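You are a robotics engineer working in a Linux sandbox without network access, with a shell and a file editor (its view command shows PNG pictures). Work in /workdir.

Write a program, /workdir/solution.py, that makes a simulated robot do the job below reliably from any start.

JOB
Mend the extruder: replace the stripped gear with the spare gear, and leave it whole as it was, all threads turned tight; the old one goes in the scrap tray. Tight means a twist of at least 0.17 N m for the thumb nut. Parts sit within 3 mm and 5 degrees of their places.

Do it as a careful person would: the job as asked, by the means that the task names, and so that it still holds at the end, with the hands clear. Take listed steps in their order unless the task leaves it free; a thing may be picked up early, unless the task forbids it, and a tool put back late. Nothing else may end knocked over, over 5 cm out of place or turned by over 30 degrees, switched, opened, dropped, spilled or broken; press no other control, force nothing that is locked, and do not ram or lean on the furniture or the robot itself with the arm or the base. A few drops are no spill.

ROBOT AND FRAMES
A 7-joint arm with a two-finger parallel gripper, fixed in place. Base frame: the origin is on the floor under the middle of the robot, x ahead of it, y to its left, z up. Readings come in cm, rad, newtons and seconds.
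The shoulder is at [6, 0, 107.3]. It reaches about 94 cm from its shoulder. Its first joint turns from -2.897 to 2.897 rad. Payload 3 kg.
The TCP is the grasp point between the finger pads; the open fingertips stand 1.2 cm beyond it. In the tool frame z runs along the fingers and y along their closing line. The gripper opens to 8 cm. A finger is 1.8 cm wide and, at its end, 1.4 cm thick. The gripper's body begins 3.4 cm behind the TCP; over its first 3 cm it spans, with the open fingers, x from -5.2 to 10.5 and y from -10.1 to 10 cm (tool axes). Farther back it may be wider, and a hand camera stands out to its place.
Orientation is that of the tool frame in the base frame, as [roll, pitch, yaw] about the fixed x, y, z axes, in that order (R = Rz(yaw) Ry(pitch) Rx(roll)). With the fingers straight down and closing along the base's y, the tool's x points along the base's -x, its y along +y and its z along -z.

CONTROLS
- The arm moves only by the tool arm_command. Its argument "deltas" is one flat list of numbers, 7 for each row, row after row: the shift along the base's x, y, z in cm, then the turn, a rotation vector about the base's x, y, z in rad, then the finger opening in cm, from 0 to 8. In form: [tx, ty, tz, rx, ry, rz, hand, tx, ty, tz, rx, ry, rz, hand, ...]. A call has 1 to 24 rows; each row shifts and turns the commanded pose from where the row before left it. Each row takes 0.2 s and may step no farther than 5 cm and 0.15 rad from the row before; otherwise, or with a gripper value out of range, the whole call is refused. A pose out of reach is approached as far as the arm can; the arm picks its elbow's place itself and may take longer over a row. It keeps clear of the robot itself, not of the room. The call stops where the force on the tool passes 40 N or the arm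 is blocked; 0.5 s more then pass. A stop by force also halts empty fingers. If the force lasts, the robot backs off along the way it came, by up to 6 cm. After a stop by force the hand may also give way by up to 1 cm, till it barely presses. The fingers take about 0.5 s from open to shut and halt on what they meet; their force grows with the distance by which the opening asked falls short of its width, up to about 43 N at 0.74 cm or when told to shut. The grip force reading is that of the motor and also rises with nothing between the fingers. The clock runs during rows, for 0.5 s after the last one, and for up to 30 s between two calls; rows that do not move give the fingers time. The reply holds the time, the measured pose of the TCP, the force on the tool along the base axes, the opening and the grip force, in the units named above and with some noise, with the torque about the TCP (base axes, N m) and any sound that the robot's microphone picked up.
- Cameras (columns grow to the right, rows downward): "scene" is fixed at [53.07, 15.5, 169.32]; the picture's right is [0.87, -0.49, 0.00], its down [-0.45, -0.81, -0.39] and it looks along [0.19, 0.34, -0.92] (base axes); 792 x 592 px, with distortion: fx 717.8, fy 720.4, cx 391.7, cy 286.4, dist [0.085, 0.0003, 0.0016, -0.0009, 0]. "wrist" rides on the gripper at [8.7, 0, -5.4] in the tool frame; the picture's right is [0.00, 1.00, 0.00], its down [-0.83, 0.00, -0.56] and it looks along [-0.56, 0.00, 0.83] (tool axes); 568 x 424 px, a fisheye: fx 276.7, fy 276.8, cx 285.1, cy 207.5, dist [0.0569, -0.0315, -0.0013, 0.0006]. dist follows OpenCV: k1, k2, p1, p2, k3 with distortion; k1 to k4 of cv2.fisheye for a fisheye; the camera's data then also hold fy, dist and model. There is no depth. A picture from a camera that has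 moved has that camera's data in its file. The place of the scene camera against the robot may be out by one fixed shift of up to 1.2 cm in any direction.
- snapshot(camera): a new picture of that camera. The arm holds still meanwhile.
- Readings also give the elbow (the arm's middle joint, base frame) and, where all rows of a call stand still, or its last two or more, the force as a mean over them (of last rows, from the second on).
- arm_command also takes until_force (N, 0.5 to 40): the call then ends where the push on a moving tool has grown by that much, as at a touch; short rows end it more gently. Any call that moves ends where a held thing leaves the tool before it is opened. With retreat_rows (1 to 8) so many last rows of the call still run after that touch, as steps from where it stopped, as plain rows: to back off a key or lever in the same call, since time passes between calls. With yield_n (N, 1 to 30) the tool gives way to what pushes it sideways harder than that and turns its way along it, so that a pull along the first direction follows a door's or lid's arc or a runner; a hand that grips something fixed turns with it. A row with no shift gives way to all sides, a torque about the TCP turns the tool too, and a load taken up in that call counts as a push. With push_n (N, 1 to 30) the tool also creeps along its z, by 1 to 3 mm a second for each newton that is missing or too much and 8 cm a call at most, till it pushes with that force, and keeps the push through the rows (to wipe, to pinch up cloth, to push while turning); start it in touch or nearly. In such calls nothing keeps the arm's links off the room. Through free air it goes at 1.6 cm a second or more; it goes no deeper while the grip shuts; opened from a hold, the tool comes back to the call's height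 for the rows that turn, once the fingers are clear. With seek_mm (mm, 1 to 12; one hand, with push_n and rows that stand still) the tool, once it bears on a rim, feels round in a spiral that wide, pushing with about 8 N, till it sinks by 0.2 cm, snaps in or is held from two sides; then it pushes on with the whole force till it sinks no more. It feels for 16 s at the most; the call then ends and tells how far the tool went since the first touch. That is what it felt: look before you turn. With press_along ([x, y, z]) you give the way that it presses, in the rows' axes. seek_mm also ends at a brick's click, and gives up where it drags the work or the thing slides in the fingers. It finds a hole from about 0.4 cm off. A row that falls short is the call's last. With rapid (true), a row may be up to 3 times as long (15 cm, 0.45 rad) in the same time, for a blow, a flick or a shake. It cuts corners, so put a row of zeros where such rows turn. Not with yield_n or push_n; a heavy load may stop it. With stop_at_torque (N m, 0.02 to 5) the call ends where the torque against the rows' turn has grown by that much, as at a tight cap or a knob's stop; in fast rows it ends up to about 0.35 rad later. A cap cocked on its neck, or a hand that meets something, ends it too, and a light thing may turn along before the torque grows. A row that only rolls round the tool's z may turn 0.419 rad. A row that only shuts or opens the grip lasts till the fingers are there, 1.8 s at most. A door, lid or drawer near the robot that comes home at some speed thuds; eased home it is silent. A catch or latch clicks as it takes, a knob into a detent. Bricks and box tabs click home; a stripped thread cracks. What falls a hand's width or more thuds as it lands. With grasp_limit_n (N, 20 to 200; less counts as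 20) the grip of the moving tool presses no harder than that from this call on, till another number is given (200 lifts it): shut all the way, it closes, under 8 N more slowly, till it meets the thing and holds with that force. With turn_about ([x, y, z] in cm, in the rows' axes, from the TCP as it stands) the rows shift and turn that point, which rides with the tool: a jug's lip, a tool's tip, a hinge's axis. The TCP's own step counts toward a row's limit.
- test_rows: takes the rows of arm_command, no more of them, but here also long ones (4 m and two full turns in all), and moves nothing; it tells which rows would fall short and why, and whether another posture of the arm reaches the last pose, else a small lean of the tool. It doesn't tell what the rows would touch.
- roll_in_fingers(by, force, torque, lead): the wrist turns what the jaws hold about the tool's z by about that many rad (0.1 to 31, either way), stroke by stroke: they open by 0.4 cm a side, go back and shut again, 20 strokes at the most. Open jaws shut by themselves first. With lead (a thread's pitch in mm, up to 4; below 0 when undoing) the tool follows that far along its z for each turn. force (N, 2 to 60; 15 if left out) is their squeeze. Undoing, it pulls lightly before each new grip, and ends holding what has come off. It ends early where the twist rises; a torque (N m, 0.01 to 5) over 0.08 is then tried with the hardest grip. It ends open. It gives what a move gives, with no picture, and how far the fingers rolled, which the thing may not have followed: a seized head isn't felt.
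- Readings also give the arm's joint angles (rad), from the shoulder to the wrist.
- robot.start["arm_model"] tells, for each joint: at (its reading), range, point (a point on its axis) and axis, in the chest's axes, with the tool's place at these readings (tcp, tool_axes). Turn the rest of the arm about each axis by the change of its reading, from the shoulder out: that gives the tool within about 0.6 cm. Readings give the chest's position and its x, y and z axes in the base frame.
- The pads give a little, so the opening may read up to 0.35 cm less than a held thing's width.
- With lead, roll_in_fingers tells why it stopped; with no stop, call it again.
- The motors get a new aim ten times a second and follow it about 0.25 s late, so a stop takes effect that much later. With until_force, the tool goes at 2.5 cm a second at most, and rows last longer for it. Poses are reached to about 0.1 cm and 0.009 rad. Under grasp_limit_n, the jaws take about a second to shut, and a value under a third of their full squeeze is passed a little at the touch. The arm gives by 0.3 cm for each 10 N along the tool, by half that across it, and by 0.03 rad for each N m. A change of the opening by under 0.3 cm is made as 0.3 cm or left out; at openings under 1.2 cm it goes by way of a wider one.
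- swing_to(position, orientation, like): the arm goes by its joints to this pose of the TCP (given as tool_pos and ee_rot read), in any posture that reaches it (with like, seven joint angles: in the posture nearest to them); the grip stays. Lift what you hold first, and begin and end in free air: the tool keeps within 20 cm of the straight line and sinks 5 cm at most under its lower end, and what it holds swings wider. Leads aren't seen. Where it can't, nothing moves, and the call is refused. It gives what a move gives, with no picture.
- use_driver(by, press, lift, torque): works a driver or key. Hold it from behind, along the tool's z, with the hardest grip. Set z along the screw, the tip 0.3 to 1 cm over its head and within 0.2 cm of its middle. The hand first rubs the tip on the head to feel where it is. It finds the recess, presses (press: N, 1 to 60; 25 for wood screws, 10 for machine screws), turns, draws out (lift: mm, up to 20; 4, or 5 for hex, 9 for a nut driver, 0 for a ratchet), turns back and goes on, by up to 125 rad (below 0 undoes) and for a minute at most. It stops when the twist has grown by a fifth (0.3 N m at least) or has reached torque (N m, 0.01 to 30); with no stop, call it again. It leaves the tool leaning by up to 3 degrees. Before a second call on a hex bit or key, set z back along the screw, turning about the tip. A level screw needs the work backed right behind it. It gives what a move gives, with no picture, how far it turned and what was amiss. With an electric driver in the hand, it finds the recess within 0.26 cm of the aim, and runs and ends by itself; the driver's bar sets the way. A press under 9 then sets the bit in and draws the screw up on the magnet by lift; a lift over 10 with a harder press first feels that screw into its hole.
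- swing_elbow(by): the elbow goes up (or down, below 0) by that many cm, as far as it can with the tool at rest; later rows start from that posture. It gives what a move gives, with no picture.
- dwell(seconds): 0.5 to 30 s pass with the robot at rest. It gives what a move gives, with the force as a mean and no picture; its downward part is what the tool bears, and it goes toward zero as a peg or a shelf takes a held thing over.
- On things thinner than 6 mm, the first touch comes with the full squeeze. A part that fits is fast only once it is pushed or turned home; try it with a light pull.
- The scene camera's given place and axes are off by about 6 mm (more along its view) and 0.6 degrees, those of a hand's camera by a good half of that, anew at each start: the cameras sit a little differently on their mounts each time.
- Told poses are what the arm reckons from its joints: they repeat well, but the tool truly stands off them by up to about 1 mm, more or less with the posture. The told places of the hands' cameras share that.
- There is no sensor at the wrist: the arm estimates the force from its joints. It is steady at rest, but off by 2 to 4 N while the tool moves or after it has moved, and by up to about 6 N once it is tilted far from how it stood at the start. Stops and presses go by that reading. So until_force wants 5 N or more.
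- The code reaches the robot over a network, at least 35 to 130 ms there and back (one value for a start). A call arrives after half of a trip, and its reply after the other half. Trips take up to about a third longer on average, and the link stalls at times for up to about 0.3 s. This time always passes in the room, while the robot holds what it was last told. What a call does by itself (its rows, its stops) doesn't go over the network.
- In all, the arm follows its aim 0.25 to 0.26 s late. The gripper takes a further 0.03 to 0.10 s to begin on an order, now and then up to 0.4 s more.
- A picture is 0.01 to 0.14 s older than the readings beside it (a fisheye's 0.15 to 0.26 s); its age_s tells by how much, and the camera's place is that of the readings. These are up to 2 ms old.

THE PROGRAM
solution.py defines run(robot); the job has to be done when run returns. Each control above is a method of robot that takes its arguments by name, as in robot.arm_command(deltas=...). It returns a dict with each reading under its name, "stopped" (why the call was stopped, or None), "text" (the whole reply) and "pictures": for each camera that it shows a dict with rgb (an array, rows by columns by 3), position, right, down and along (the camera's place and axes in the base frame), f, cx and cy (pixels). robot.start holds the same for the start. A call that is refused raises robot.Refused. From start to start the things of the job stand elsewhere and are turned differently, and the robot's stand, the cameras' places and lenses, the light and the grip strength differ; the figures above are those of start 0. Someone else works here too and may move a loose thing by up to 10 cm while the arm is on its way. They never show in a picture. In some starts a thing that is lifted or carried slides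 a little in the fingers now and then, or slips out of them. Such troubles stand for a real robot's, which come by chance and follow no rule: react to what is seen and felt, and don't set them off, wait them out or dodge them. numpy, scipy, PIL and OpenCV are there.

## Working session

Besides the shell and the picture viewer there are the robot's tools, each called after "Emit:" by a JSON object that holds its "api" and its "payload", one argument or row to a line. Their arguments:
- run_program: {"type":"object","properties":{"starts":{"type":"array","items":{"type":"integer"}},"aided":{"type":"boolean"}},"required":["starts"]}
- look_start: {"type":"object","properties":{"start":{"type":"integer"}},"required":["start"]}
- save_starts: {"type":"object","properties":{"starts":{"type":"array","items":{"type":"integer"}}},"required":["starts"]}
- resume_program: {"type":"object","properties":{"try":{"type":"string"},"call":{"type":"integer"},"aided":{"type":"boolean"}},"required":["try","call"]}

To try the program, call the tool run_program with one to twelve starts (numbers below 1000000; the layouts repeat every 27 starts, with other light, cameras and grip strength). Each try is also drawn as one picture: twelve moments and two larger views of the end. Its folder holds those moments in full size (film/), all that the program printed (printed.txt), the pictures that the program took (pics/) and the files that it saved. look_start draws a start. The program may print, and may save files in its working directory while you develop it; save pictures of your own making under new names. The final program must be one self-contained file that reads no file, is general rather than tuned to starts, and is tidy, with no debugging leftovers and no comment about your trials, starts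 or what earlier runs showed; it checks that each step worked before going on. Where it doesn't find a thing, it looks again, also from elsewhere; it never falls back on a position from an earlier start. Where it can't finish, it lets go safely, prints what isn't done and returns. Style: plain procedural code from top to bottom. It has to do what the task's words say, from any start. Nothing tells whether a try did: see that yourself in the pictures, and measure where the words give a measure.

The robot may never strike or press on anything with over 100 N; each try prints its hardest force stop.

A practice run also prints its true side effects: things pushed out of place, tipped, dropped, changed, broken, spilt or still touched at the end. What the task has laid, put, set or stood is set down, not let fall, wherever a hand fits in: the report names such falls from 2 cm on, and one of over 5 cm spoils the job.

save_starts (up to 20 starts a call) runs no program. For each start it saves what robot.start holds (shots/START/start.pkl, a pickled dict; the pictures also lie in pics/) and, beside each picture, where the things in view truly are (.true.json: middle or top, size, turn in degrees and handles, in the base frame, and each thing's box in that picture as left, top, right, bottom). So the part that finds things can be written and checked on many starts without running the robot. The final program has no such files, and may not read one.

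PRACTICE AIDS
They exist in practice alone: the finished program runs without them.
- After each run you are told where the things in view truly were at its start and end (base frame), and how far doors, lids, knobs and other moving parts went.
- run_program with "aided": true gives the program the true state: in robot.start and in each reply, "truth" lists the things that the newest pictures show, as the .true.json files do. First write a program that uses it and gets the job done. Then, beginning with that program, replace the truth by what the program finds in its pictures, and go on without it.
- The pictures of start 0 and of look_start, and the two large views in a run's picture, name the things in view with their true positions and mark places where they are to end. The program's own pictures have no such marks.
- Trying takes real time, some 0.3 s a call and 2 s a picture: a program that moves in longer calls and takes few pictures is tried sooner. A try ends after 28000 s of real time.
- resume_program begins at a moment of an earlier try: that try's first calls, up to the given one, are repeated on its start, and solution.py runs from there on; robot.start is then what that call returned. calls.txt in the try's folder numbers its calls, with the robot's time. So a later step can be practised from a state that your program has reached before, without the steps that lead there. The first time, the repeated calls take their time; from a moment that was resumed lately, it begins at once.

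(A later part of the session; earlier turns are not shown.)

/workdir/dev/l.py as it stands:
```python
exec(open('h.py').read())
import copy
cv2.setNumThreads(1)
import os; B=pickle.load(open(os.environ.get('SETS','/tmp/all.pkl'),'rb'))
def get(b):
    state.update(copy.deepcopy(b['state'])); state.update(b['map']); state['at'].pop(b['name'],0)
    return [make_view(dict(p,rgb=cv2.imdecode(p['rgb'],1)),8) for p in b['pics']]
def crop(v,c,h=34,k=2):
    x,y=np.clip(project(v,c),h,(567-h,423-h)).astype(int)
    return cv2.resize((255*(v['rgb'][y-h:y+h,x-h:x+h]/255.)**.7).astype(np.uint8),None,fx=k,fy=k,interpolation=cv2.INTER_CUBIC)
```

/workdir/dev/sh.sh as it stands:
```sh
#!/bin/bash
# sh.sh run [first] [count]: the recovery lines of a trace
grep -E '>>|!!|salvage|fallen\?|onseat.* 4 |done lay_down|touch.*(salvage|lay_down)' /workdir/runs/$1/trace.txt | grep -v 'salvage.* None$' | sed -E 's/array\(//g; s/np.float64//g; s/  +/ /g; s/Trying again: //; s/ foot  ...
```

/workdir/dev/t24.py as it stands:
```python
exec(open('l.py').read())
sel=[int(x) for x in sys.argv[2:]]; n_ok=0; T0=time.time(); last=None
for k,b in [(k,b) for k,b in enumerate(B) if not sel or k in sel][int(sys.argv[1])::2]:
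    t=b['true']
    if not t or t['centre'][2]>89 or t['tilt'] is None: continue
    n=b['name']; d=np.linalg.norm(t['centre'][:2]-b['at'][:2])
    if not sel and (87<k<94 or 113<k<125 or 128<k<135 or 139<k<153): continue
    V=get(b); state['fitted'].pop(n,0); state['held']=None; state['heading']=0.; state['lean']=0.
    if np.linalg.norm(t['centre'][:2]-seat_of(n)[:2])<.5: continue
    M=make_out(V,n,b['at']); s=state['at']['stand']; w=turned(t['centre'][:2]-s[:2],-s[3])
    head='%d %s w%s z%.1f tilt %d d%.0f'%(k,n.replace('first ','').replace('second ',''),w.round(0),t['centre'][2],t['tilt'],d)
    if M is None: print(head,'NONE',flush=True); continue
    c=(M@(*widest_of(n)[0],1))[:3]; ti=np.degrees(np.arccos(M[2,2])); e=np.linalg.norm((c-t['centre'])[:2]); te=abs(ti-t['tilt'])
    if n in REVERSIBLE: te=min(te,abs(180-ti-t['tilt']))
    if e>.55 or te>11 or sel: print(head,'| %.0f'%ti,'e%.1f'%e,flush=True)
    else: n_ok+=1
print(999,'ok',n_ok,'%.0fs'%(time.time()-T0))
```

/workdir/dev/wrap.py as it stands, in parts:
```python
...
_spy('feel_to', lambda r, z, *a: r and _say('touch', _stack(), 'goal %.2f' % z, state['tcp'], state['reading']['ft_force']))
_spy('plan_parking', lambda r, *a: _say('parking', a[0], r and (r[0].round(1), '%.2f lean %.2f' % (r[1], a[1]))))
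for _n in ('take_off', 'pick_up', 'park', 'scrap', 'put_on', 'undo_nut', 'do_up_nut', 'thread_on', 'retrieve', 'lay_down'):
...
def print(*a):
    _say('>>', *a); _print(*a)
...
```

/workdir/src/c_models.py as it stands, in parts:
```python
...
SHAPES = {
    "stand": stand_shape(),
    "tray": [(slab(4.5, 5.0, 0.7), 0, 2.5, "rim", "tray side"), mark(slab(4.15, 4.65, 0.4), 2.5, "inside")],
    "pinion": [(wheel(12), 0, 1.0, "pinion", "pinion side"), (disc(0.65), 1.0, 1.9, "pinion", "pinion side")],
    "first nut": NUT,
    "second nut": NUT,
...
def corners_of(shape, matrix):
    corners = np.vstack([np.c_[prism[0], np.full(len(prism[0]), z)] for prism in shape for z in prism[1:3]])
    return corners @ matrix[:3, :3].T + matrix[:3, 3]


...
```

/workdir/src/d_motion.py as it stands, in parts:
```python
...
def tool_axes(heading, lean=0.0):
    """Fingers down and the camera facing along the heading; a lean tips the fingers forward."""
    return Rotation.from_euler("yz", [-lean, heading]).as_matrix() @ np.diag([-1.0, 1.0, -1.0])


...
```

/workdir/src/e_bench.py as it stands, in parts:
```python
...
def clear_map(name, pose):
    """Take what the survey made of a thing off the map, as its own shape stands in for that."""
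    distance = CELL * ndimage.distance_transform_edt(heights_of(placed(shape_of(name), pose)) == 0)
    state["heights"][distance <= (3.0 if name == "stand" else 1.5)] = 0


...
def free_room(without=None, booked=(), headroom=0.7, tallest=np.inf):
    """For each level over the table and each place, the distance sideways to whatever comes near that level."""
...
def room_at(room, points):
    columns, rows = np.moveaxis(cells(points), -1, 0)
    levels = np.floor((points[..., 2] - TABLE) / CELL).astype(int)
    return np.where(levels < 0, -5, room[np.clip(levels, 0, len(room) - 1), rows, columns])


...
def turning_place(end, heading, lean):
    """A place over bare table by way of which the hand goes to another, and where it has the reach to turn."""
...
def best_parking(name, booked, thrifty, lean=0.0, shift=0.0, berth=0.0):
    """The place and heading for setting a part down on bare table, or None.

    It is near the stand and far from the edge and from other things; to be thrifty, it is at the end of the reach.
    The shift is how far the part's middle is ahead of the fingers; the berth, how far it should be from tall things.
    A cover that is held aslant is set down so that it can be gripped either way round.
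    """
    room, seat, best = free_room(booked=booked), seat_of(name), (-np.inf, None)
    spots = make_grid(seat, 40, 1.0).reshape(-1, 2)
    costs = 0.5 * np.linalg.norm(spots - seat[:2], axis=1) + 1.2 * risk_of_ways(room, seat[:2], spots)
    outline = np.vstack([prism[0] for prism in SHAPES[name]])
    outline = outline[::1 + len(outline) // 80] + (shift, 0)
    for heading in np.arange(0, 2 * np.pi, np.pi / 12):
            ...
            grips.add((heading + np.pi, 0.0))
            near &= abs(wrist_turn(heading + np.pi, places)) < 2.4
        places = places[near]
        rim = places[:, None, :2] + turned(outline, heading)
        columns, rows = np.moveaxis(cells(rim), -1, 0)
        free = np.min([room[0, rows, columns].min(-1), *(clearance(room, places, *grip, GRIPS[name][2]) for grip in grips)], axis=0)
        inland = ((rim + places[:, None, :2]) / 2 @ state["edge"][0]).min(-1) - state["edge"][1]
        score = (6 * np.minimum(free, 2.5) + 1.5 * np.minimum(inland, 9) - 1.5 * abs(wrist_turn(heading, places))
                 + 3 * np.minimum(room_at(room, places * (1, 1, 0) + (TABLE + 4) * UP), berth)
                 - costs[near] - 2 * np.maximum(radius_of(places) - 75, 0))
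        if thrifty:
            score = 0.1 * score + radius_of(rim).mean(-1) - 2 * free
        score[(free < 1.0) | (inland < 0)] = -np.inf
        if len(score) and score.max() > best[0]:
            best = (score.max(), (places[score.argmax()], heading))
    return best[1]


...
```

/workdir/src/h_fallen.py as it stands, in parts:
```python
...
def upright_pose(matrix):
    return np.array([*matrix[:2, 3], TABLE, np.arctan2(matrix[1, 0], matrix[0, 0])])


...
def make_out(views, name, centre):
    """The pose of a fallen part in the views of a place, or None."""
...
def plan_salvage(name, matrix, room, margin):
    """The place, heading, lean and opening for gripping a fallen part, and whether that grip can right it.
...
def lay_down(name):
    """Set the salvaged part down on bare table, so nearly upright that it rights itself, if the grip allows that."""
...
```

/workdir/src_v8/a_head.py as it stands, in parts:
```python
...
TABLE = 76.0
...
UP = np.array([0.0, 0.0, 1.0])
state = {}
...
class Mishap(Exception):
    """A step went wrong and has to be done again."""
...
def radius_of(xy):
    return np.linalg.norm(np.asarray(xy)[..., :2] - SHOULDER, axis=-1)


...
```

View /tmp/a.jpg

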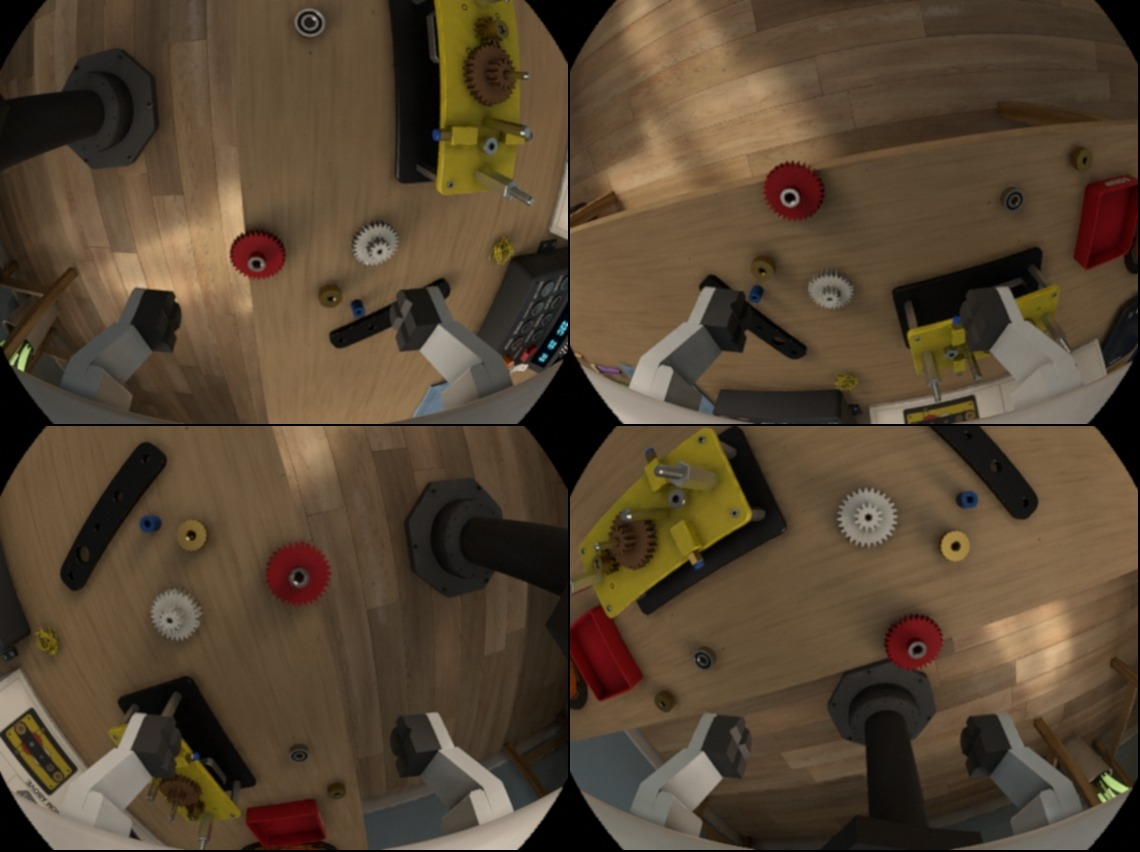

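```bash
cd /workdir && python3 - <<'EOF'
def sub(f,a,b,n=1):
    s=open('src/'+f).read(); assert s.count(a)==n,(f,a,s.count(a)); open('src/'+f,'w').write(s.replace(a,b))
sub('e_bench.py','''+ 3 * np.minimum(room_at(room, places * (1, 1, 0) + (TABLE + 4) * UP), berth)
''','''+ 2 * np.clip([room_at(room, places * (1, 1, 0) + (TABLE + 4) * UP), inland], 0, berth).sum(0)
''')
sub('e_bench.py','the berth, how far it should be from tall things.','the berth, the room that it needs to tumble.')
EOF
sed -i "s/_spy('plan_parking', lambda r, \*a: _say('parking', a\[0\], r and (r\[0\].round(1), '%.2f lean %.2f' % (r\[1\], a\[1\]))))/_spy('plan_parking', lambda r, *a: _say('parking', a[0], r and (r[0].round(1), '%.2f lean %.2f' % (r[1], a[1]))))\n_spy('stands_ready', lambda r, name, m: _say('ready?', name, r))/" dev/wrap.py
sed -i "s/'>>|!!|salvage|fallen/'>>|!!|ready|salvage|fallen/" dev/sh.sh
cd dev && export OMP_NUM_THREADS=1 OPENBLAS_NUM_THREADS=1 && cat > t27.py <<'EOF'
exec(open('l.py').read())
# dry run of salvage + lay-down plans
for k in map(int,sys.argv[1:]):
    b=B[k]; t=b['true']; n=b['name']; V=get(b); state['fitted'].pop(n,0); state['held']=None
    state.update(aim=np.array([*b['at'][:2],91.]),heading=1.,lean=0.,opening=8.)
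    M=make_out(V,n,b['at']); clear_map(n,upright_pose(M))
    for tl,mg in ((np.inf, 0.4), (7, 0.4), (7, -0.6), (2, -0.6)):
        p=plan_salvage(n,M,free_room(n,headroom=0,tallest=tl),mg)
        if p: break
    place,heading,lean,op,across=p; tp=turning_place(place[:2],heading,lean)
    axes=tool_axes(heading,lean); state.update(held=n,hold=0.,rightable=across,aim=np.array([*place[:2],91.]),heading=heading,lean=lean)
    state['in hand']=np.c_[axes.T@M[:3,:3],axes.T@(M[:3,3]-place)]
    def travel(p,h,l,o):
        t0=time.time(); q=turning_place(p[:2],h,l); H=tool_axes(0,l)@state['in hand']
        print(k,n,'tilt',t['tilt'],'pick lean',lean,'turn r%.0f'%radius_of(tp),'| put lean',l,'tilt %.0f'%np.degrees(np.arccos(H[2,2])),'gap %.2f'%(p[2]-4+corners_of(SHAPES[n],H)[:,2].min()-76),'dist %.0f r%.0f inland %.0f'%(np.linalg.norm(p[:2]-place[:2]),radius_of(p),p[:2]@state['edge'][0]-state['edge'][1]),'turn r%.0f inland %.0f %.1fs'%(radius_of(q),q@state['edge'][0]-state['edge'][1],time.time()-t0)); raise Mishap()
    try: lay_down(n)
    except Mishap: pass
EOF
python3 t27.py 4 6 19 31 49 56 101 164 206 230 242 264 273 286 294 135 23 184
```

```text
4 second nut tilt 90 pick lean 0.4 turn r74 | put lean -0.75 tilt 27 gap 0.00 dist 0 r73 inland 17 turn r70 inland 14 0.1s
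6 second nut tilt 180 pick lean 0.4 turn r71 | put lean -0.9 tilt 103 gap 0.33 dist 5 r73 inland 17 turn r71 inland 15 0.1s
19 drive gear tilt 180 pick lean 0.3 turn r73 | put lean -1.0 tilt 104 gap 0.00 dist 46 r77 inland 9 turn r70 inland 4 0.1s
31 spacer tilt 90 pick lean 0.4 turn r68 | put lean -0.75 tilt 27 gap 0.00 dist 3 r70 inland 14 turn r69 inland 13 0.1s
49 spacer tilt 90 pick lean 0.4 turn r72 | put lean -0.75 tilt 155 gap 0.00 dist 6 r68 inland 13 turn r70 inland 15 0.1s
56 spacer tilt 90 pick lean 0.4 turn r71 | put lean -0.75 tilt 154 gap 0.00 dist 16 r68 inland 13 turn r69 inland 10 0.1s
101 second nut tilt 90 pick lean 0.4 turn r75 | put lean -0.75 tilt 26 gap 0.00 dist 2 r77 inland 11 turn r71 inland 7 0.1s
164 second nut tilt 90 pick lean 0.4 turn r57 | put lean -0.75 tilt 30 gap 0.00 dist 34 r74 inland 17 turn r73 inland 19 0.1s
206 stripped gear tilt 90 pick lean 0.4 turn r75 | put lean -0.3 tilt 51 gap 0.00 dist 12 r76 inland 6 turn r75 inland 5 0.1s
230 drive gear tilt 30 pick lean -0.15 turn r67 | put lean -0.6 tilt 13 gap 0.00 dist 24 r63 inland 17 turn r50 inland 5 0.1s
242 drive gear tilt 180 pick lean 0.4 turn r64 | put lean -1.0 tilt 97 gap 0.00 dist 22 r70 inland 14 turn r69 inland 16 0.1s
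264 stripped gear tilt 138 pick lean 0.3 turn r68 | put lean -1.0 tilt 62 gap 0.07 dist 41 r50 inland 18 turn r53 inland 5 0.1s
273 drive gear tilt 175 pick lean 0.4 turn r67 | put lean -1.0 tilt 94 gap 0.00 dist 16 r75 inland 13 turn r65 inland 8 0.1s
286 spare gear tilt 162 pick lean 0.4 turn r61 | put lean -1.0 tilt 75 gap 0.00 dist 33 r72 inland 17 turn r68 inland 21 0.1s
294 spare gear tilt 138 pick lean 0.4 turn r66 | put lean 0.4 tilt 138 gap 0.00 dist 25 r73 inland 18 turn r65 inland 11 0.1s
135 spacer tilt 0 pick lean 0.0 turn r58 | put lean 0.0 tilt 1 gap 0.00 dist 14 r49 inland 8 turn r56 inland 15 0.1s
23 bearing tilt 180 pick lean 0.4 turn r72 | put lean 0.3 tilt 7 gap 0.00 dist 24 r63 inland 10 turn r79 inland 27 0.1s
184 cover tilt 180 pick lean 0.4 turn r69 | put lean 0.4 tilt 0 gap 0.00 dist 7 r57 inland 10 turn r60 inland 11 0.1s
```

```bash
cd /workdir && cp -r src src_v9 && cat src/*.py dev/wrap.py dev/inject.py > solution.py && python3 -m py_compile solution.py
```

```text
(no output)
```

Emit:
{"api": "run_program", "payload": {
  "starts": [219,221,224,227,229,230,233,234,236,238,240,242],
  "aided": true
}}

```text
start 219: the program ran to its end; ended at 1905 s after 973 calls; force stops 0; side effects: none; picture: runs/027_start219/film.png
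truly, at the start (base frame, cm): extruder stand middle [39.4, 67.9, 81.5], turned -38.0 degrees; motor pinion middle [36.4, 70.3, 82.5], turned -38.0 degrees; spare gear middle [51.9, 41.7, 77.0], turned -159.0 degrees; drive gear middle [41.3, 66.3, 82.8], turned -38.0 degrees; axle spacer middle [38.7, 68.4, 84.3], turned -38.0 degrees; thrust bearing middle [41.3, 66.3, 84.5], turned -38.0 degrees; gear cover middle [39.4, 67.9, 85.5], turned -38.0 degrees; thumb nut middle [34.3, 71.9, 86.6], turned -38.0 degrees; thumb nut middle [44.4, 63.9, 86.6], turned -38.0 degrees; stripped gear middle [38.7, 68.4, 82.6], turned -38.0 degrees; scrap tray top [28.6, 57.4, 76.4], turned -160.0 degrees; scrap tray middle [28.6, 57.4, 77.2], turned -160.0 degrees; tangled failed print middle [59.0, 57.6, 76.7], turned -45.0 degrees
truly, at the end (base frame, cm): extruder stand middle [39.4, 67.9, 81.5], turned -38.0 degrees; motor pinion middle [36.4, 70.3, 82.5], turned -38.0 degrees; spare gear middle [38.8, 68.4, 82.6], turned 25.0 degrees; drive gear middle [41.5, 66.4, 82.8], turned -37.0 degrees; gear cover middle [39.4, 67.9, 85.5], turned -38.0 degrees; thumb nut middle [34.4, 71.8, 86.6], turned 25.0 degrees; thumb nut middle [44.5, 64.0, 86.6], turned 56.0 degrees; stripped gear middle [28.7, 57.5, 77.4], turned -101.0 degrees; scrap tray top [28.6, 57.4, 76.4], turned -160.0 degrees; scrap tray middle [28.6, 57.4, 77.2], turned -160.0 degrees; tangled failed print middle [59.0, 57.6, 76.7], turned -45.0 degrees; bed up button middle [66.3, 59.8, 81.2], slid to -0.0 (shut 0.0, open 0.2)
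truly, parts that move: bed up button slides from 0 (shut) to 2 (open) mm: -0 at the start, -0 to -0 on the way, -0 at the end; bed down button slides from 0 (shut) to 2 (open) mm: -0 at the start, -0 to -0 on the way, -0 at the end; motors free button slides from 0 (shut) to 2 (open) mm: -0 at the start, -0 to -0 on the way, -0 at the end; stop button slides from 0 (shut) to 2 (open) mm: -0 at the start, -0 to -0 on the way, -0 at the end; fan dial turns from -60 (shut) to 60 (open) degrees: -60 at the start, -60 to -60 on the way, -60 at the end; file dial turns from -30 (shut) to 30 (open) degrees: -30 at the start, -30 to -30 on the way, -30 at the end; home button slides from 0 (shut) to 2 (open) mm: -0 at the start, -0 to -0 on the way, -0 at the end; kitchen scale tare button slides from 0 (shut) to 2 (open) mm: -0 at the start, -0 to -0 on the way, -0 at the end
The extruder is mended.
real 2235 cpu 136 sim 1905 calls 974

start 221: the program ran to its end; ended at 1843 s after 984 calls; force stops 0; side effects: none; picture: runs/027_start221/film.png
truly, at the start (base frame, cm): extruder stand middle [74.1, 30.4, 81.5], turned -115.0 degrees; motor pinion middle [75.7, 33.8, 82.5], turned -115.0 degrees; spare gear middle [56.7, 28.1, 77.0], turned 148.0 degrees; drive gear middle [73.0, 28.1, 82.8], turned -115.0 degrees; gear cover middle [74.1, 30.4, 85.5], turned -115.0 degrees; thumb nut middle [76.9, 36.2, 86.6], turned -115.0 degrees; thumb nut middle [71.4, 24.6, 86.6], turned -115.0 degrees; stripped gear middle [74.4, 31.1, 82.6], turned -115.0 degrees; scrap tray top [60.0, 49.0, 76.4], turned -90.0 degrees
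truly, at the end (base frame, cm): extruder stand middle [74.0, 30.6, 81.5], turned -116.0 degrees; motor pinion middle [75.7, 34.0, 82.5], turned -116.0 degrees; spare gear middle [74.4, 31.3, 82.6], turned -143.0 degrees; drive gear middle [72.9, 28.3, 82.8], turned -82.0 degrees; gear cover middle [74.0, 30.6, 85.5], turned -116.0 degrees; thumb nut middle [76.9, 36.3, 86.6], turned 146.0 degrees; thumb nut middle [71.2, 24.8, 86.6], turned -117.0 degrees; stripped gear middle [59.6, 49.3, 77.4], turned -51.0 degrees; scrap tray top [59.6, 49.3, 76.4], turned -91.0 degrees; tangled failed print middle [77.5, 14.0, 76.7], turned -90.0 degrees; bed up button middle [84.2, 10.4, 81.2], slid to -0.0 (shut 0.0, open 0.2); scrap tray middle [59.6, 49.3, 77.2], turned -91.0 degrees; bed down button middle [84.2, 7.2, 81.2], slid to -0.0 (shut 0.0, open 0.2); motors free button middle [84.2, 4.1, 81.2], slid to -0.0 (shut 0.0, open 0.2); home button middle [88.8, 10.4, 81.2], slid to -0.0 (shut 0.0, open 0.2); stop button middle [84.2, 0.9, 81.2], slid to -0.0 (shut 0.0, open 0.2)
truly, parts that move: bed up button slides from 0 (shut) to 2 (open) mm: -0 at the start, -0 to -0 on the way, -0 at the end; bed down button slides from 0 (shut) to 2 (open) mm: -0 at the start, -0 to -0 on the way, -0 at the end; motors free button slides from 0 (shut) to 2 (open) mm: -0 at the start, -0 to -0 on the way, -0 at the end; fan dial turns from -60 (shut) to 60 (open) degrees: -60 at the start, -60 to -60 on the way, -60 at the end; stop button slides from 0 (shut) to 2 (open) mm: -0 at the start, -0 to -0 on the way, -0 at the end; file dial turns from -30 (shut) to 30 (open) degrees: -30 at the start, -30 to -30 on the way, -30 at the end; home button slides from 0 (shut) to 2 (open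) mm: -0 at the start, -0 to -0 on the way, -0 at the end; heat button slides from 0 (shut) to 2 (open) mm: -0 at the start, -0 to -0 on the way, -0 at the end
The extruder is mended.
real 2161 cpu 121 sim 1843 calls 985

start 224: the program ran to its end; ended at 925 s after 379 calls; force stops 0; side effects: none; picture: runs/027_start224/film.png
truly, at the start (base frame, cm): extruder stand middle [61.1, 52.4, 81.5], turned -69.0 degrees; motor pinion middle [59.7, 55.9, 82.5], turned -69.0 degrees; spare gear middle [71.6, 38.1, 77.0], turned -30.0 degrees; drive gear middle [62.0, 50.0, 82.8], turned -69.0 degrees; axle spacer middle [60.8, 53.1, 84.3], turned -69.0 degrees; thrust bearing middle [62.0, 50.0, 84.5], turned -69.0 degrees; gear cover middle [61.1, 52.4, 85.5], turned -69.0 degrees; thumb nut middle [58.8, 58.4, 86.6], turned -69.0 degrees; thumb nut middle [63.3, 46.4, 86.6], turned -69.0 degrees; stripped gear middle [60.8, 53.1, 82.6], turned -69.0 degrees; scrap tray top [39.6, 59.4, 76.4], turned -45.0 degrees; scrap tray middle [39.6, 59.4, 77.2], turned -45.0 degrees; orange filament spool middle [31.1, 73.6, 79.1], turned -30.0 degrees
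truly, at the end (base frame, cm): extruder stand middle [61.0, 52.3, 81.5], turned -70.0 degrees; motor pinion middle [59.7, 55.9, 82.5], turned -70.0 degrees; spare gear middle [71.6, 38.1, 77.0], turned -30.0 degrees; drive gear middle [61.9, 49.9, 82.8], turned -70.0 degrees; thrust bearing middle [61.9, 49.9, 84.5], turned -70.0 degrees; gear cover middle [53.5, 49.9, 76.4], turned -73.0 degrees; thumb nut middle [48.8, 62.4, 76.7], turned -132.0 degrees; thumb nut middle [66.4, 36.9, 76.7], turned -15.0 degrees; stripped gear middle [60.7, 53.1, 82.6], turned -70.0 degrees; scrap tray top [39.6, 59.4, 76.4], turned -45.0 degrees; tangled failed print middle [76.7, 47.1, 76.7], turned -45.0 degrees; scrap tray middle [39.6, 59.4, 77.2], turned -45.0 degrees; bed up button middle [84.0, 49.2, 81.2], slid to -0.0 (shut 0.0, open 0.2); bed down button middle [86.2, 47.0, 81.2], slid to -0.0 (shut 0.0, open 0.2); motors free button middle [88.4, 44.8, 81.2], slid to -0.0 (shut 0.0, open 0.2); home button middle [87.2, 52.5, 81.2], slid to -0.0 (shut 0.0, open 0.2)
truly, parts that move: kitchen scale tare button slides from 0 (shut) to 2 (open) mm: -0 at the start, -0 to -0 on the way, -0 at the end; bed down button slides from 0 (shut) to 2 (open) mm: -0 at the start, -0 to -0 on the way, -0 at the end; bed up button slides from 0 (shut) to 2 (open) mm: -0 at the start, -0 to -0 on the way, -0 at the end; motors free button slides from 0 (shut) to 2 (open) mm: -0 at the start, -0 to -0 on the way, -0 at the end; fan dial turns from -60 (shut) to 60 (open) degrees: -60 at the start, -60 to -60 on the way, -60 at the end; stop button slides from 0 (shut) to 2 (open) mm: -0 at the start, -0 to -0 on the way, -0 at the end; file dial turns from -30 (shut) to 30 (open) degrees: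 -30 at the start, -30 to -30 on the way, -30 at the end; home button slides from 0 (shut) to 2 (open) mm: -0 at the start, -0 to -0 on the way, -0 at the end
Giving up: the same step went wrong again and again.
Not done: the stripped gear is not in the tray; the spare gear is not fitted; the first nut is not fitted; the second nut is not fitted; the cover is not fitted; the first nut is not tight; the second nut is not tight.
real 1131 cpu 150 sim 924 calls 380

start 227: the program ran to its end; ended at 944 s after 466 calls; force stops 0; side effects: none; picture: runs/027_start227/film.png
truly, at the start (base frame, cm): extruder stand middle [52.2, 60.9, 81.5], turned -35.0 degrees; motor pinion middle [49.0, 63.1, 82.5], turned -35.0 degrees; spare gear middle [64.1, 50.7, 77.0], turned -36.0 degrees; drive gear middle [54.2, 59.5, 82.8], turned -35.0 degrees; axle spacer middle [51.5, 61.4, 84.3], turned -35.0 degrees; thrust bearing middle [54.2, 59.5, 84.5], turned -35.0 degrees; gear cover middle [52.2, 60.9, 85.5], turned -35.0 degrees; thumb nut middle [46.9, 64.6, 86.6], turned -35.0 degrees; thumb nut middle [57.4, 57.2, 86.6], turned -35.0 degrees; stripped gear middle [51.5, 61.4, 82.6], turned -35.0 degrees; scrap tray top [36.1, 70.0, 76.4], turned -45.0 degrees; scrap tray middle [36.1, 70.0, 77.2], turned -45.0 degrees
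truly, at the end (base frame, cm): extruder stand middle [52.3, 61.1, 81.5], turned -35.0 degrees; motor pinion middle [49.2, 63.2, 82.5], turned -35.0 degrees; spare gear middle [64.1, 50.7, 77.0], turned -36.0 degrees; drive gear middle [54.4, 59.6, 82.8], turned -35.0 degrees; axle spacer middle [76.8, 63.9, 76.6], turned 69.0 degrees; thrust bearing middle [54.4, 59.6, 84.5], turned -35.0 degrees; gear cover middle [55.3, 45.3, 76.4], turned -45.0 degrees; thumb nut middle [73.3, 33.7, 76.7], turned -48.0 degrees; thumb nut middle [44.5, 52.3, 76.7], turned -20.0 degrees; stripped gear middle [51.7, 61.5, 82.6], turned -35.0 degrees; scrap tray top [36.1, 70.0, 76.4], turned -45.0 degrees; scrap tray middle [36.1, 70.0, 77.2], turned -45.0 degrees; orange filament spool middle [27.6, 84.1, 79.1], turned -30.0 degrees; tangled failed print middle [73.2, 57.6, 76.7], turned -45.0 degrees; extruder leaflet middle [68.7, 86.0, 89.3], turned -44.0 degrees
truly, parts that move: bed down button slides from 0 (shut) to 2 (open) mm: -0 at the start, -0 to -0 on the way, -0 at the end; bed up button slides from 0 (shut) to 2 (open) mm: -0 at the start, -0 to -0 on the way, -0 at the end; motors free button slides from 0 (shut) to 2 (open) mm: -0 at the start, -0 to -0 on the way, -0 at the end; fan dial turns from -60 (shut) to 60 (open) degrees: -60 at the start, -60 to -60 on the way, -60 at the end; stop button slides from 0 (shut) to 2 (open) mm: -0 at the start, -0 to -0 on the way, -0 at the end; file dial turns from -30 (shut) to 30 (open) degrees: -30 at the start, -30 to -30 on the way, -30 at the end; home button slides from 0 (shut) to 2 (open) mm: -0 at the start, -0 to -0 on the way, -0 at the end; kitchen scale tare button slides from 0 (shut) to 2 (open) mm: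 -0 at the start, -0 to -0 on the way, -0 at the end
Giving up: the spacer fell and was not found.
Not done: the stripped gear is not in the tray; the spare gear is not fitted; the first nut is not fitted; the second nut is not fitted; the cover is not fitted; the spacer is not fitted; the first nut is not tight; the second nut is not tight.
real 1148 cpu 104 sim 944 calls 467

start 229: the program ran to its end; ended at 242 s after 106 calls; force stops 0; side effects: none; picture: runs/027_start229/film.png
truly, at the start (base frame, cm): extruder stand middle [67.6, 45.2, 81.5], turned 8.0 degrees; motor pinion middle [63.8, 44.6, 82.5], turned 8.0 degrees; spare gear middle [69.6, 19.9, 77.0], turned -149.0 degrees; drive gear middle [70.1, 45.5, 82.8], turned 8.0 degrees; axle spacer middle [66.8, 45.1, 84.3], turned 8.0 degrees; thrust bearing middle [70.1, 45.5, 84.5], turned 8.0 degrees; gear cover middle [67.6, 45.2, 85.5], turned 8.0 degrees; thumb nut middle [61.3, 44.3, 86.6], turned 8.0 degrees; thumb nut middle [73.9, 46.1, 86.6], turned 8.0 degrees; stripped gear middle [66.8, 45.1, 82.6], turned 8.0 degrees; scrap tray top [43.1, 48.8, 76.4], turned -45.0 degrees
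truly, at the end (base frame, cm): extruder stand middle [65.3, 43.6, 81.5], turned 8.0 degrees; motor pinion middle [61.6, 43.0, 82.5], turned 8.0 degrees; spare gear middle [69.6, 19.9, 77.0], turned -149.0 degrees; drive gear middle [67.9, 43.9, 82.8], turned 8.0 degrees; gear cover middle [65.3, 43.6, 85.5], turned 8.0 degrees; thumb nut middle [71.7, 44.5, 86.6], turned 8.0 degrees; stripped gear middle [64.6, 43.5, 82.6], turned 8.0 degrees; scrap tray top [43.1, 48.8, 76.4], turned -45.0 degrees; scrap tray middle [43.1, 48.8, 77.2], turned -45.0 degrees; tangled failed print middle [80.3, 36.4, 76.7], turned -45.0 degrees; extruder leaflet middle [76.7, 66.1, 89.3], turned -45.0 degrees; bed up button middle [87.5, 38.6, 81.2], slid to -0.0 (shut 0.0, open 0.2); bed down button middle [89.8, 36.4, 81.2], slid to -0.0 (shut 0.0, open 0.2); home button middle [90.8, 41.9, 81.2], slid to -0.0 (shut 0.0, open 0.2); orange filament spool middle [34.6, 62.9, 79.1], turned -30.0 degrees; motors free button middle [92.0, 34.2, 81.2], slid to -0.0 (shut 0.0, open 0.2)
truly, parts that move: kitchen scale tare button slides from 0 (shut) to 2 (open) mm: -0 at the start, -0 to -0 on the way, -0 at the end; bed up button slides from 0 (shut) to 2 (open) mm: -0 at the start, -0 to -0 on the way, -0 at the end; bed down button slides from 0 (shut) to 2 (open) mm: -0 at the start, -0 to -0 on the way, -0 at the end; motors free button slides from 0 (shut) to 2 (open) mm: -0 at the start, -0 to -0 on the way, -0 at the end; stop button slides from 0 (shut) to 2 (open) mm: -0 at the start, -0 to -0 on the way, -0 at the end; fan dial turns from -60 (shut) to 60 (open) degrees: -60 at the start, -60 to -60 on the way, -60 at the end; file dial turns from -30 (shut) to 30 (open)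 degrees: -30 at the start, -30 to -30 on the way, -30 at the end; home button slides from 0 (shut) to 2 (open) mm: -0 at the start, -0 to -0 on the way, -0 at the end
Giving up: the hand cannot get at the fallen first nut.
Not done: the stripped gear is not in the tray; the spare gear is not fitted; the first nut is not fitted; the first nut is not tight.
real 490 cpu 52 sim 242 calls 107

start 230: the program ran to its end; ended at 627 s after 287 calls; force stops 0; side effects: none; picture: runs/027_start230/film.png
truly, at the start (base frame, cm): extruder stand middle [56.8, 60.2, 81.5], turned -54.0 degrees; motor pinion middle [54.6, 63.3, 82.5], turned -54.0 degrees; spare gear middle [58.5, 36.1, 77.0], turned -149.0 degrees; drive gear middle [58.3, 58.1, 82.8], turned -54.0 degrees; axle spacer middle [56.4, 60.8, 84.3], turned -54.0 degrees; thrust bearing middle [58.3, 58.1, 84.5], turned -54.0 degrees; gear cover middle [56.8, 60.2, 85.5], turned -54.0 degrees; thumb nut middle [53.1, 65.4, 86.6], turned -54.0 degrees; thumb nut middle [60.6, 55.0, 86.6], turned -54.0 degrees; stripped gear middle [56.4, 60.8, 82.6], turned -54.0 degrees; scrap tray top [46.3, 48.0, 76.4], turned 125.0 degrees; scrap tray middle [46.3, 48.0, 77.2], turned 125.0 degrees
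truly, at the end (base frame, cm): extruder stand middle [55.9, 59.2, 81.5], turned -55.0 degrees; motor pinion middle [53.8, 62.3, 82.5], turned -55.0 degrees; spare gear middle [58.5, 36.1, 77.0], turned -149.0 degrees; drive gear middle [57.4, 57.2, 82.8], turned -55.0 degrees; thrust bearing middle [57.4, 57.2, 84.5], turned -55.0 degrees; gear cover middle [67.5, 42.8, 76.4], turned -60.0 degrees; thumb nut middle [40.2, 67.5, 76.7], turned 0.0 degrees; thumb nut middle [56.6, 42.0, 76.7], turned -13.0 degrees; stripped gear middle [55.5, 59.9, 82.6], turned -55.0 degrees; scrap tray top [46.3, 48.0, 76.4], turned 125.0 degrees; scrap tray middle [46.3, 48.0, 77.2], turned 125.0 degrees; tangled failed print middle [73.2, 50.6, 76.7], turned -45.0 degrees; extruder leaflet middle [69.4, 80.4, 89.3], turned -43.0 degrees; bed up button middle [80.5, 52.8, 81.2], slid to -0.0 (shut 0.0, open 0.2); orange filament spool middle [27.6, 77.1, 79.1], turned -30.0 degrees; bed down button middle [82.7, 50.5, 81.2], slid to -0.0 (shut 0.0, open 0.2)
truly, parts that move: kitchen scale tare button slides from 0 (shut) to 2 (open) mm: -0 at the start, -0 to -0 on the way, -0 at the end; bed up button slides from 0 (shut) to 2 (open) mm: -0 at the start, -0 to -0 on the way, -0 at the end; bed down button slides from 0 (shut) to 2 (open) mm: -0 at the start, -0 to -0 on the way, -0 at the end; motors free button slides from 0 (shut) to 2 (open) mm: -0 at the start, -0 to -0 on the way, -0 at the end; stop button slides from 0 (shut) to 2 (open) mm: -0 at the start, -0 to -0 on the way, -0 at the end; fan dial turns from -60 (shut) to 60 (open) degrees: -60 at the start, -60 to -60 on the way, -60 at the end; home button slides from 0 (shut) to 2 (open) mm: -0 at the start, -0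 to -0 on the way, -0 at the end; heat button slides from 0 (shut) to 2 (open) mm: -0 at the start, -0 to -0 on the way, -0 at the end
Giving up: the hand cannot get at the fallen spacer.
Not done: the stripped gear is not in the tray; the spare gear is not fitted; the first nut is not fitted; the second nut is not fitted; the cover is not fitted; the spacer is not fitted; the second nut is not tight; the first nut is not tight.
real 887 cpu 74 sim 627 calls 288

start 233: the program ran to its end; ended at 2289 s after 1103 calls; force stops 0; side effects: fd drive on the floor; fd worn was dropped, not set down; picture: runs/027_start233/film.png
truly, at the start (base frame, cm): extruder stand middle [64.1, 47.4, 81.5], turned -51.0 degrees; motor pinion middle [61.7, 50.4, 82.5], turned -51.0 degrees; spare gear middle [80.0, 43.1, 77.0], turned 6.0 degrees; drive gear middle [65.7, 45.4, 82.8], turned -51.0 degrees; axle spacer middle [63.6, 48.0, 84.3], turned -51.0 degrees; thrust bearing middle [65.7, 45.4, 84.5], turned -51.0 degrees; gear cover middle [64.1, 47.4, 85.5], turned -51.0 degrees; thumb nut middle [60.1, 52.4, 86.6], turned -51.0 degrees; thumb nut middle [68.1, 42.4, 86.6], turned -51.0 degrees; stripped gear middle [63.6, 48.0, 82.6], turned -51.0 degrees; scrap tray top [50.2, 62.9, 76.4], turned -45.0 degrees
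truly, at the end (base frame, cm): 
truly, parts that move: bed up button slides from 0 (shut) to 2 (open) mm: -0 at the start, -0 to -0 on the way, -0 at the end; bed down button slides from 0 (shut) to 2 (open) mm: -0 at the start, -0 to -0 on the way, -0 at the end; motors free button slides from 0 (shut) to 2 (open) mm: -0 at the start, -0 to -0 on the way, -0 at the end; home button slides from 0 (shut) to 2 (open) mm: -0 at the start, -0 to -0 on the way, -0 at the end; heat button slides from 0 (shut) to 2 (open) mm: -0 at the start, -0 to -0 on the way, -0 at the end; kitchen scale tare button slides from 0 (shut) to 2 (open) mm: -0 at the start, -0 to -0 on the way, -0 at the end; stop button slides from 0 (shut) to 2 (open) mm: -0 at the start, -0 to -0 on the way, -0 at the end; fan dial turns from -60 (shut) to 60 (open) degrees: -60 at the start, -60 to -60 on the way, -60 at the end
Going on, although the same step went wrong again and again.
Giving up: the drive gear fell and was not found.
Not done: the first nut is not fitted; the second nut is not fitted; the cover is not fitted; the spacer is not fitted; the bearing is not fitted; the drive gear is not fitted; the second nut is not tight; the first nut is not tight.
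real 2155 cpu 273 sim 2289 calls 1104

start 234: the program ran to its end; ended at 1913 s after 963 calls; force stops 0; side effects: fd worn on the floor; fd worn was dropped, not set down; picture: runs/027_start234/film.png
truly, at the start (base frame, cm): extruder stand middle [59.8, 56.9, 81.5], turned 7.0 degrees; motor pinion middle [56.0, 56.5, 82.5], turned 7.0 degrees; spare gear middle [74.4, 38.1, 77.0], turned 168.0 degrees; drive gear middle [62.3, 57.2, 82.8], turned 7.0 degrees; gear cover middle [59.8, 56.9, 85.5], turned 7.0 degrees; thumb nut middle [53.5, 56.2, 86.6], turned 7.0 degrees; thumb nut middle [66.2, 57.7, 86.6], turned 7.0 degrees; stripped gear middle [59.0, 56.9, 82.6], turned 7.0 degrees; scrap tray top [39.6, 59.4, 76.4], turned -45.0 degrees; scrap tray middle [39.6, 59.4, 77.2], turned -45.0 degrees; orange filament spool middle [31.1, 73.6, 79.1], turned -30.0 degrees
truly, at the end (base frame, cm): extruder stand middle [57.1, 53.9, 81.5], turned 6.0 degrees; motor pinion middle [53.3, 53.5, 82.5], turned 4.0 degrees; spare gear middle [56.3, 53.8, 82.6], turned -174.0 degrees; drive gear middle [59.6, 54.2, 82.8], turned 51.0 degrees; axle spacer middle [56.3, 53.8, 84.3], turned -17.0 degrees; thrust bearing middle [59.6, 54.2, 84.5], turned 21.0 degrees; gear cover middle [57.6, 45.8, 76.4], turned 5.0 degrees; thumb nut middle [43.6, 45.4, 76.7], turned -14.0 degrees; thumb nut middle [69.5, 46.5, 76.7], turned 107.0 degrees; scrap tray top [39.6, 59.4, 76.4], turned -45.0 degrees; scrap tray middle [39.6, 59.4, 77.2], turned -45.0 degrees; tangled failed print middle [76.7, 47.1, 76.7], turned -45.0 degrees; bed up button middle [84.0, 49.2, 81.2], slid to -0.0 (shut 0.0, open 0.2); orange filament spool middle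 [31.1, 73.6, 79.1], turned -30.0 degrees; bed down button middle [86.2, 47.0, 81.2], slid to -0.0 (shut 0.0, open 0.2); home button middle [87.2, 52.5, 81.2], slid to -0.0 (shut 0.0, open 0.2)
truly, parts that move: kitchen scale tare button slides from 0 (shut) to 2 (open) mm: -0 at the start, -0 to -0 on the way, -0 at the end; bed up button slides from 0 (shut) to 2 (open) mm: -0 at the start, -0 to -0 on the way, -0 at the end; bed down button slides from 0 (shut) to 2 (open) mm: -0 at the start, -0 to -0 on the way, -0 at the end; motors free button slides from 0 (shut) to 2 (open) mm: -0 at the start, -0 to -0 on the way, -0 at the end; stop button slides from 0 (shut) to 2 (open) mm: -0 at the start, -0 to -0 on the way, -0 at the end; fan dial turns from -60 (shut) to 60 (open) degrees: -60 at the start, -60 to -60 on the way, -60 at the end; file dial turns from -30 (shut) to 30 (open) degrees: -30 at the start, -30 to -30 on the way, -30 at the end; home button slides from 0 (shut) to 2 (open) mm: -0 at the start, -0 to -0 on the way, -0 at the end
Going on, although the stripped gear fell and was not found.
Giving up: the same step went wrong again and again.
Not done: the stripped gear is not in the tray; the first nut is not fitted; the second nut is not fitted; the cover is not fitted; the second nut is not tight; the first nut is not tight.
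real 2043 cpu 252 sim 1912 calls 964

start 236: the program ran to its end; ended at 1583 s after 848 calls; force stops 0; side effects: none; picture: runs/027_start236/film.png
truly, at the start (base frame, cm): extruder stand middle [57.4, 60.3, 81.5], turned -65.0 degrees; motor pinion middle [55.8, 63.8, 82.5], turned -65.0 degrees; spare gear middle [49.0, 49.8, 77.0], turned -104.0 degrees; drive gear middle [58.4, 58.0, 82.8], turned -65.0 degrees; gear cover middle [57.4, 60.3, 85.5], turned -65.0 degrees; thumb nut middle [54.7, 66.2, 86.6], turned -65.0 degrees; thumb nut middle [60.0, 54.5, 86.6], turned -65.0 degrees; stripped gear middle [57.1, 61.0, 82.6], turned -65.0 degrees; scrap tray top [40.2, 55.8, 76.4], turned 40.0 degrees
truly, at the end (base frame, cm): extruder stand middle [55.5, 58.1, 81.5], turned -65.0 degrees; motor pinion middle [53.9, 61.6, 82.5], turned -65.0 degrees; spare gear middle [55.1, 58.9, 82.6], turned 113.0 degrees; drive gear middle [56.5, 55.8, 82.8], turned -132.0 degrees; axle spacer middle [64.6, 48.0, 77.5], turned 78.0 degrees; thrust bearing middle [56.5, 55.8, 84.5], turned -137.0 degrees; gear cover middle [62.4, 41.1, 76.4], turned -105.0 degrees; thumb nut middle [42.8, 44.9, 76.7], turned 63.0 degrees; thumb nut middle [72.2, 37.2, 76.7], turned -119.0 degrees; stripped gear middle [39.7, 55.5, 77.4], turned -128.0 degrees; scrap tray top [39.4, 55.4, 76.4], turned 37.0 degrees; tangled failed print middle [73.2, 50.6, 76.7], turned -45.0 degrees; bed up button middle [80.5, 52.8, 81.2], slid to -0.0 (shut 0.0, open 0.2); bed down button middle [82.7, 50.5, 81.2], slid to -0.0 (shut 0.0, open 0.2); motors free button middle [84.9, 48.3, 81.2], slid to -0.0 (shut 0.0, open 0.2); home button middle [83.7, 56.0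, 81.2], slid to -0.0 (shut 0.0, open 0.2)
truly, parts that move: kitchen scale tare button slides from 0 (shut) to 2 (open) mm: -0 at the start, -0 to -0 on the way, -0 at the end; bed down button slides from 0 (shut) to 2 (open) mm: -0 at the start, -0 to -0 on the way, -0 at the end; bed up button slides from 0 (shut) to 2 (open) mm: -0 at the start, -0 to -0 on the way, -0 at the end; motors free button slides from 0 (shut) to 2 (open) mm: -0 at the start, -0 to -0 on the way, -0 at the end; fan dial turns from -60 (shut) to 60 (open) degrees: -60 at the start, -60 to -60 on the way, -60 at the end; stop button slides from 0 (shut) to 2 (open) mm: -0 at the start, -0 to -0 on the way, -0 at the end; file dial turns from -30 (shut) to 30 (open) degrees: -30 at the start, -30 to -30 on the way, -30 at the end; home button slides from 0 (shut) to 2 (open) mm: -0 at the start, -0 to -0 on the way, -0 at the end
Giving up: the hand cannot get at the fallen spacer.
Not done: the first nut is not fitted; the second nut is not fitted; the cover is not fitted; the spacer is not fitted; the second nut is not tight; the first nut is not tight.
real 1686 cpu 134 sim 1582 calls 849

start 238: the program ran to its end; ended at 2083 s after 1174 calls; force stops 0; side effects: none; picture: runs/027_start238/film.png
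truly, at the start (base frame, cm): extruder stand middle [32.5, 64.8, 81.5], turned -2.0 degrees; motor pinion middle [28.7, 64.9, 82.5], turned -2.0 degrees; spare gear middle [54.1, 52.9, 77.0], turned 135.0 degrees; drive gear middle [35.0, 64.7, 82.8], turned -2.0 degrees; axle spacer middle [31.7, 64.8, 84.3], turned -2.0 degrees; thrust bearing middle [35.0, 64.7, 84.5], turned -2.0 degrees; gear cover middle [32.5, 64.8, 85.5], turned -2.0 degrees; thumb nut middle [26.1, 65.0, 86.6], turned -2.0 degrees; thumb nut middle [38.9, 64.5, 86.6], turned -2.0 degrees; stripped gear middle [31.7, 64.8, 82.6], turned -2.0 degrees; scrap tray top [16.0, 55.0, 76.4], turned 0.0 degrees
truly, at the end (base frame, cm): extruder stand middle [32.5, 64.7, 81.5], turned -3.0 degrees; motor pinion middle [28.7, 64.9, 82.5], turned -3.0 degrees; spare gear middle [31.7, 64.8, 82.6], turned 151.0 degrees; drive gear middle [35.0, 64.6, 82.8], turned -25.0 degrees; axle spacer middle [31.7, 64.8, 84.3], turned 12.0 degrees; thrust bearing middle [35.0, 64.6, 84.5], turned 11.0 degrees; gear cover middle [52.5, 58.8, 76.4], turned -90.0 degrees; thumb nut middle [17.1, 73.1, 76.7], turned 21.0 degrees; thumb nut middle [47.0, 53.5, 76.7], turned 59.0 degrees; stripped gear middle [16.7, 55.0, 77.4], turned 15.0 degrees; scrap tray top [16.0, 55.0, 76.4], turned 0.0 degrees; tangled failed print middle [51.0, 72.5, 76.7], turned 0.0 degrees; bed up button middle [54.6, 79.2, 81.2], slid to -0.0 (shut 0.0, open 0.2); bed down button middle [57.8, 79.2, 81.2], slid to -0.0 (shut 0.0, open 0.2); motors free button middle [60.9, 79.2, 81.2], slid to -0.0 (shut 0.0, open 0.2); stop button middle [64.1, 79.2, 81.2], slid to -0.0 (shut 0.0, open 0.2)
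truly, parts that move: kitchen scale tare button slides from 0 (shut) to 2 (open) mm: -0 at the start, -0 to -0 on the way, -0 at the end; bed up button slides from 0 (shut) to 2 (open) mm: -0 at the start, -0 to -0 on the way, -0 at the end; bed down button slides from 0 (shut) to 2 (open) mm: -0 at the start, -0 to -0 on the way, -0 at the end; motors free button slides from 0 (shut) to 2 (open) mm: -0 at the start, -0 to -0 on the way, -0 at the end; home button slides from 0 (shut) to 2 (open) mm: -0 at the start, -0 to -0 on the way, -0 at the end; heat button slides from 0 (shut) to 2 (open) mm: -0 at the start, -0 to -0 on the way, -0 at the end; stop button slides from 0 (shut) to 2 (open) mm: -0 at the start, -0 to -0 on the way, -0 at the end; fan dial turns from -60 (shut) to 60 (open) degrees: -60 at the start, -60 to -60 on the way, -60 at the end
Giving up: the same step went wrong again and again.
Not done: the first nut is not fitted; the second nut is not fitted; the cover is not fitted; the second nut is not tight; the first nut is not tight.
real 2232 cpu 166 sim 2083 calls 1175

start 240: the program ran to its end; ended at 1366 s after 713 calls; force stops 0; side effects: none; picture: runs/027_start240/film.png
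truly, at the start (base frame, cm): extruder stand middle [49.0, 57.6, 81.5], turned -92.0 degrees; motor pinion middle [49.1, 61.4, 82.5], turned -92.0 degrees; spare gear middle [61.2, 42.0, 77.0], turned 2.0 degrees; drive gear middle [48.9, 55.1, 82.8], turned -92.0 degrees; gear cover middle [49.0, 57.6, 85.5], turned -92.0 degrees; thumb nut middle [49.2, 64.0, 86.6], turned -92.0 degrees; thumb nut middle [48.8, 51.2, 86.6], turned -92.0 degrees; stripped gear middle [49.0, 58.4, 82.6], turned -92.0 degrees; scrap tray top [29.0, 62.9, 76.4], turned -45.0 degrees
truly, at the end (base frame, cm): extruder stand middle [48.8, 57.5, 81.5], turned -93.0 degrees; motor pinion middle [49.0, 61.2, 82.5], turned -93.0 degrees; spare gear middle [48.8, 58.2, 82.6], turned -29.0 degrees; drive gear middle [48.7, 54.9, 82.8], turned -93.0 degrees; gear cover middle [48.8, 57.4, 85.5], turned -93.0 degrees; thumb nut middle [49.1, 63.9, 86.6], turned 37.0 degrees; thumb nut middle [48.5, 51.1, 86.6], turned -87.0 degrees; stripped gear middle [29.5, 62.4, 77.4], turned -90.0 degrees; scrap tray top [29.0, 62.9, 76.4], turned -45.0 degrees; scrap tray middle [29.0, 62.9, 77.2], turned -45.0 degrees; tangled failed print middle [66.1, 50.6, 76.7], turned -45.0 degrees; bed up button middle [73.4, 52.8, 81.2], slid to -0.0 (shut 0.0, open 0.2); bed down button middle [75.6, 50.6, 81.2], slid to -0.0 (shut 0.0, open 0.2)
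truly, parts that move: kitchen scale tare button slides from 0 (shut) to 2 (open) mm: -0 at the start, -0 to -0 on the way, -0 at the end; bed down button slides from 0 (shut) to 2 (open) mm: -0 at the start, -0 to -0 on the way, -0 at the end; bed up button slides from 0 (shut) to 2 (open) mm: -0 at the start, -0 to -0 on the way, -0 at the end; motors free button slides from 0 (shut) to 2 (open) mm: -0 at the start, -0 to -0 on the way, -0 at the end; fan dial turns from -60 (shut) to 60 (open) degrees: -60 at the start, -60 to -60 on the way, -60 at the end; stop button slides from 0 (shut) to 2 (open) mm: -0 at the start, -0 to -0 on the way, -0 at the end; file dial turns from -30 (shut) to 30 (open) degrees: -30 at the start, -30 to -30 on the way, -30 at the end; home button slides from 0 (shut) to 2 (open) mm: -0 at the start, -0 to -0 on the way, -0 at the end
The extruder is mended.
real 1673 cpu 95 sim 1366 calls 714

start 242: the program ran to its end; ended at 2959 s after 1530 calls; force stops 0; side effects: none; picture: runs/027_start242/film.png
truly, at the start (base frame, cm): extruder stand middle [63.7, 50.9, 81.5], turned -24.0 degrees; motor pinion middle [60.2, 52.4, 82.5], turned -24.0 degrees; spare gear middle [72.4, 34.9, 77.0], turned 78.0 degrees; drive gear middle [66.0, 49.9, 82.8], turned -24.0 degrees; gear cover middle [63.7, 50.9, 85.5], turned -24.0 degrees; thumb nut middle [57.9, 53.5, 86.6], turned -24.0 degrees; thumb nut middle [69.6, 48.3, 86.6], turned -24.0 degrees; stripped gear middle [63.0, 51.2, 82.6], turned -24.0 degrees; scrap tray top [46.6, 66.5, 76.4], turned -45.0 degrees
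truly, at the end (base frame, cm): extruder stand middle [63.2, 50.4, 81.5], turned -24.0 degrees; motor pinion middle [59.8, 51.9, 82.5], turned -24.0 degrees; spare gear middle [62.5, 50.7, 82.6], turned -140.0 degrees; drive gear middle [65.6, 49.3, 82.8], turned -14.0 degrees; gear cover middle [63.2, 50.4, 85.5], turned -24.0 degrees; thumb nut middle [57.4, 52.9, 86.6], turned 45.0 degrees; thumb nut middle [69.1, 47.8, 86.6], turned 170.0 degrees; stripped gear middle [47.0, 66.2, 77.4], turned -46.0 degrees; scrap tray top [46.5, 66.7, 76.4], turned -46.0 degrees; scrap tray middle [46.5, 66.7, 77.2], turned -46.0 degrees
truly, parts that move: bed up button slides from 0 (shut) to 2 (open) mm: -0 at the start, -0 to -0 on the way, -0 at the end; bed down button slides from 0 (shut) to 2 (open) mm: -0 at the start, -0 to -0 on the way, -0 at the end; motors free button slides from 0 (shut) to 2 (open) mm: -0 at the start, -0 to -0 on the way, -0 at the end; stop button slides from 0 (shut) to 2 (open) mm: -0 at the start, -0 to -0 on the way, -0 at the end; home button slides from 0 (shut) to 2 (open) mm: -0 at the start, -0 to -0 on the way, -0 at the end; kitchen scale tare button slides from 0 (shut) to 2 (open) mm: -0 at the start, -0 to -0 on the way, -0 at the end; fan dial turns from -60 (shut) to 60 (open) degrees: -60 at the start, -60 to -60 on the way, -60 at the end; file dial turns from -30 (shut) to 30 (open) degrees: -30 at the start, -30 to -30 on the way, -30 at the end
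The extruder is mended.
real 3144 cpu 346 sim 2958 calls 1531
```

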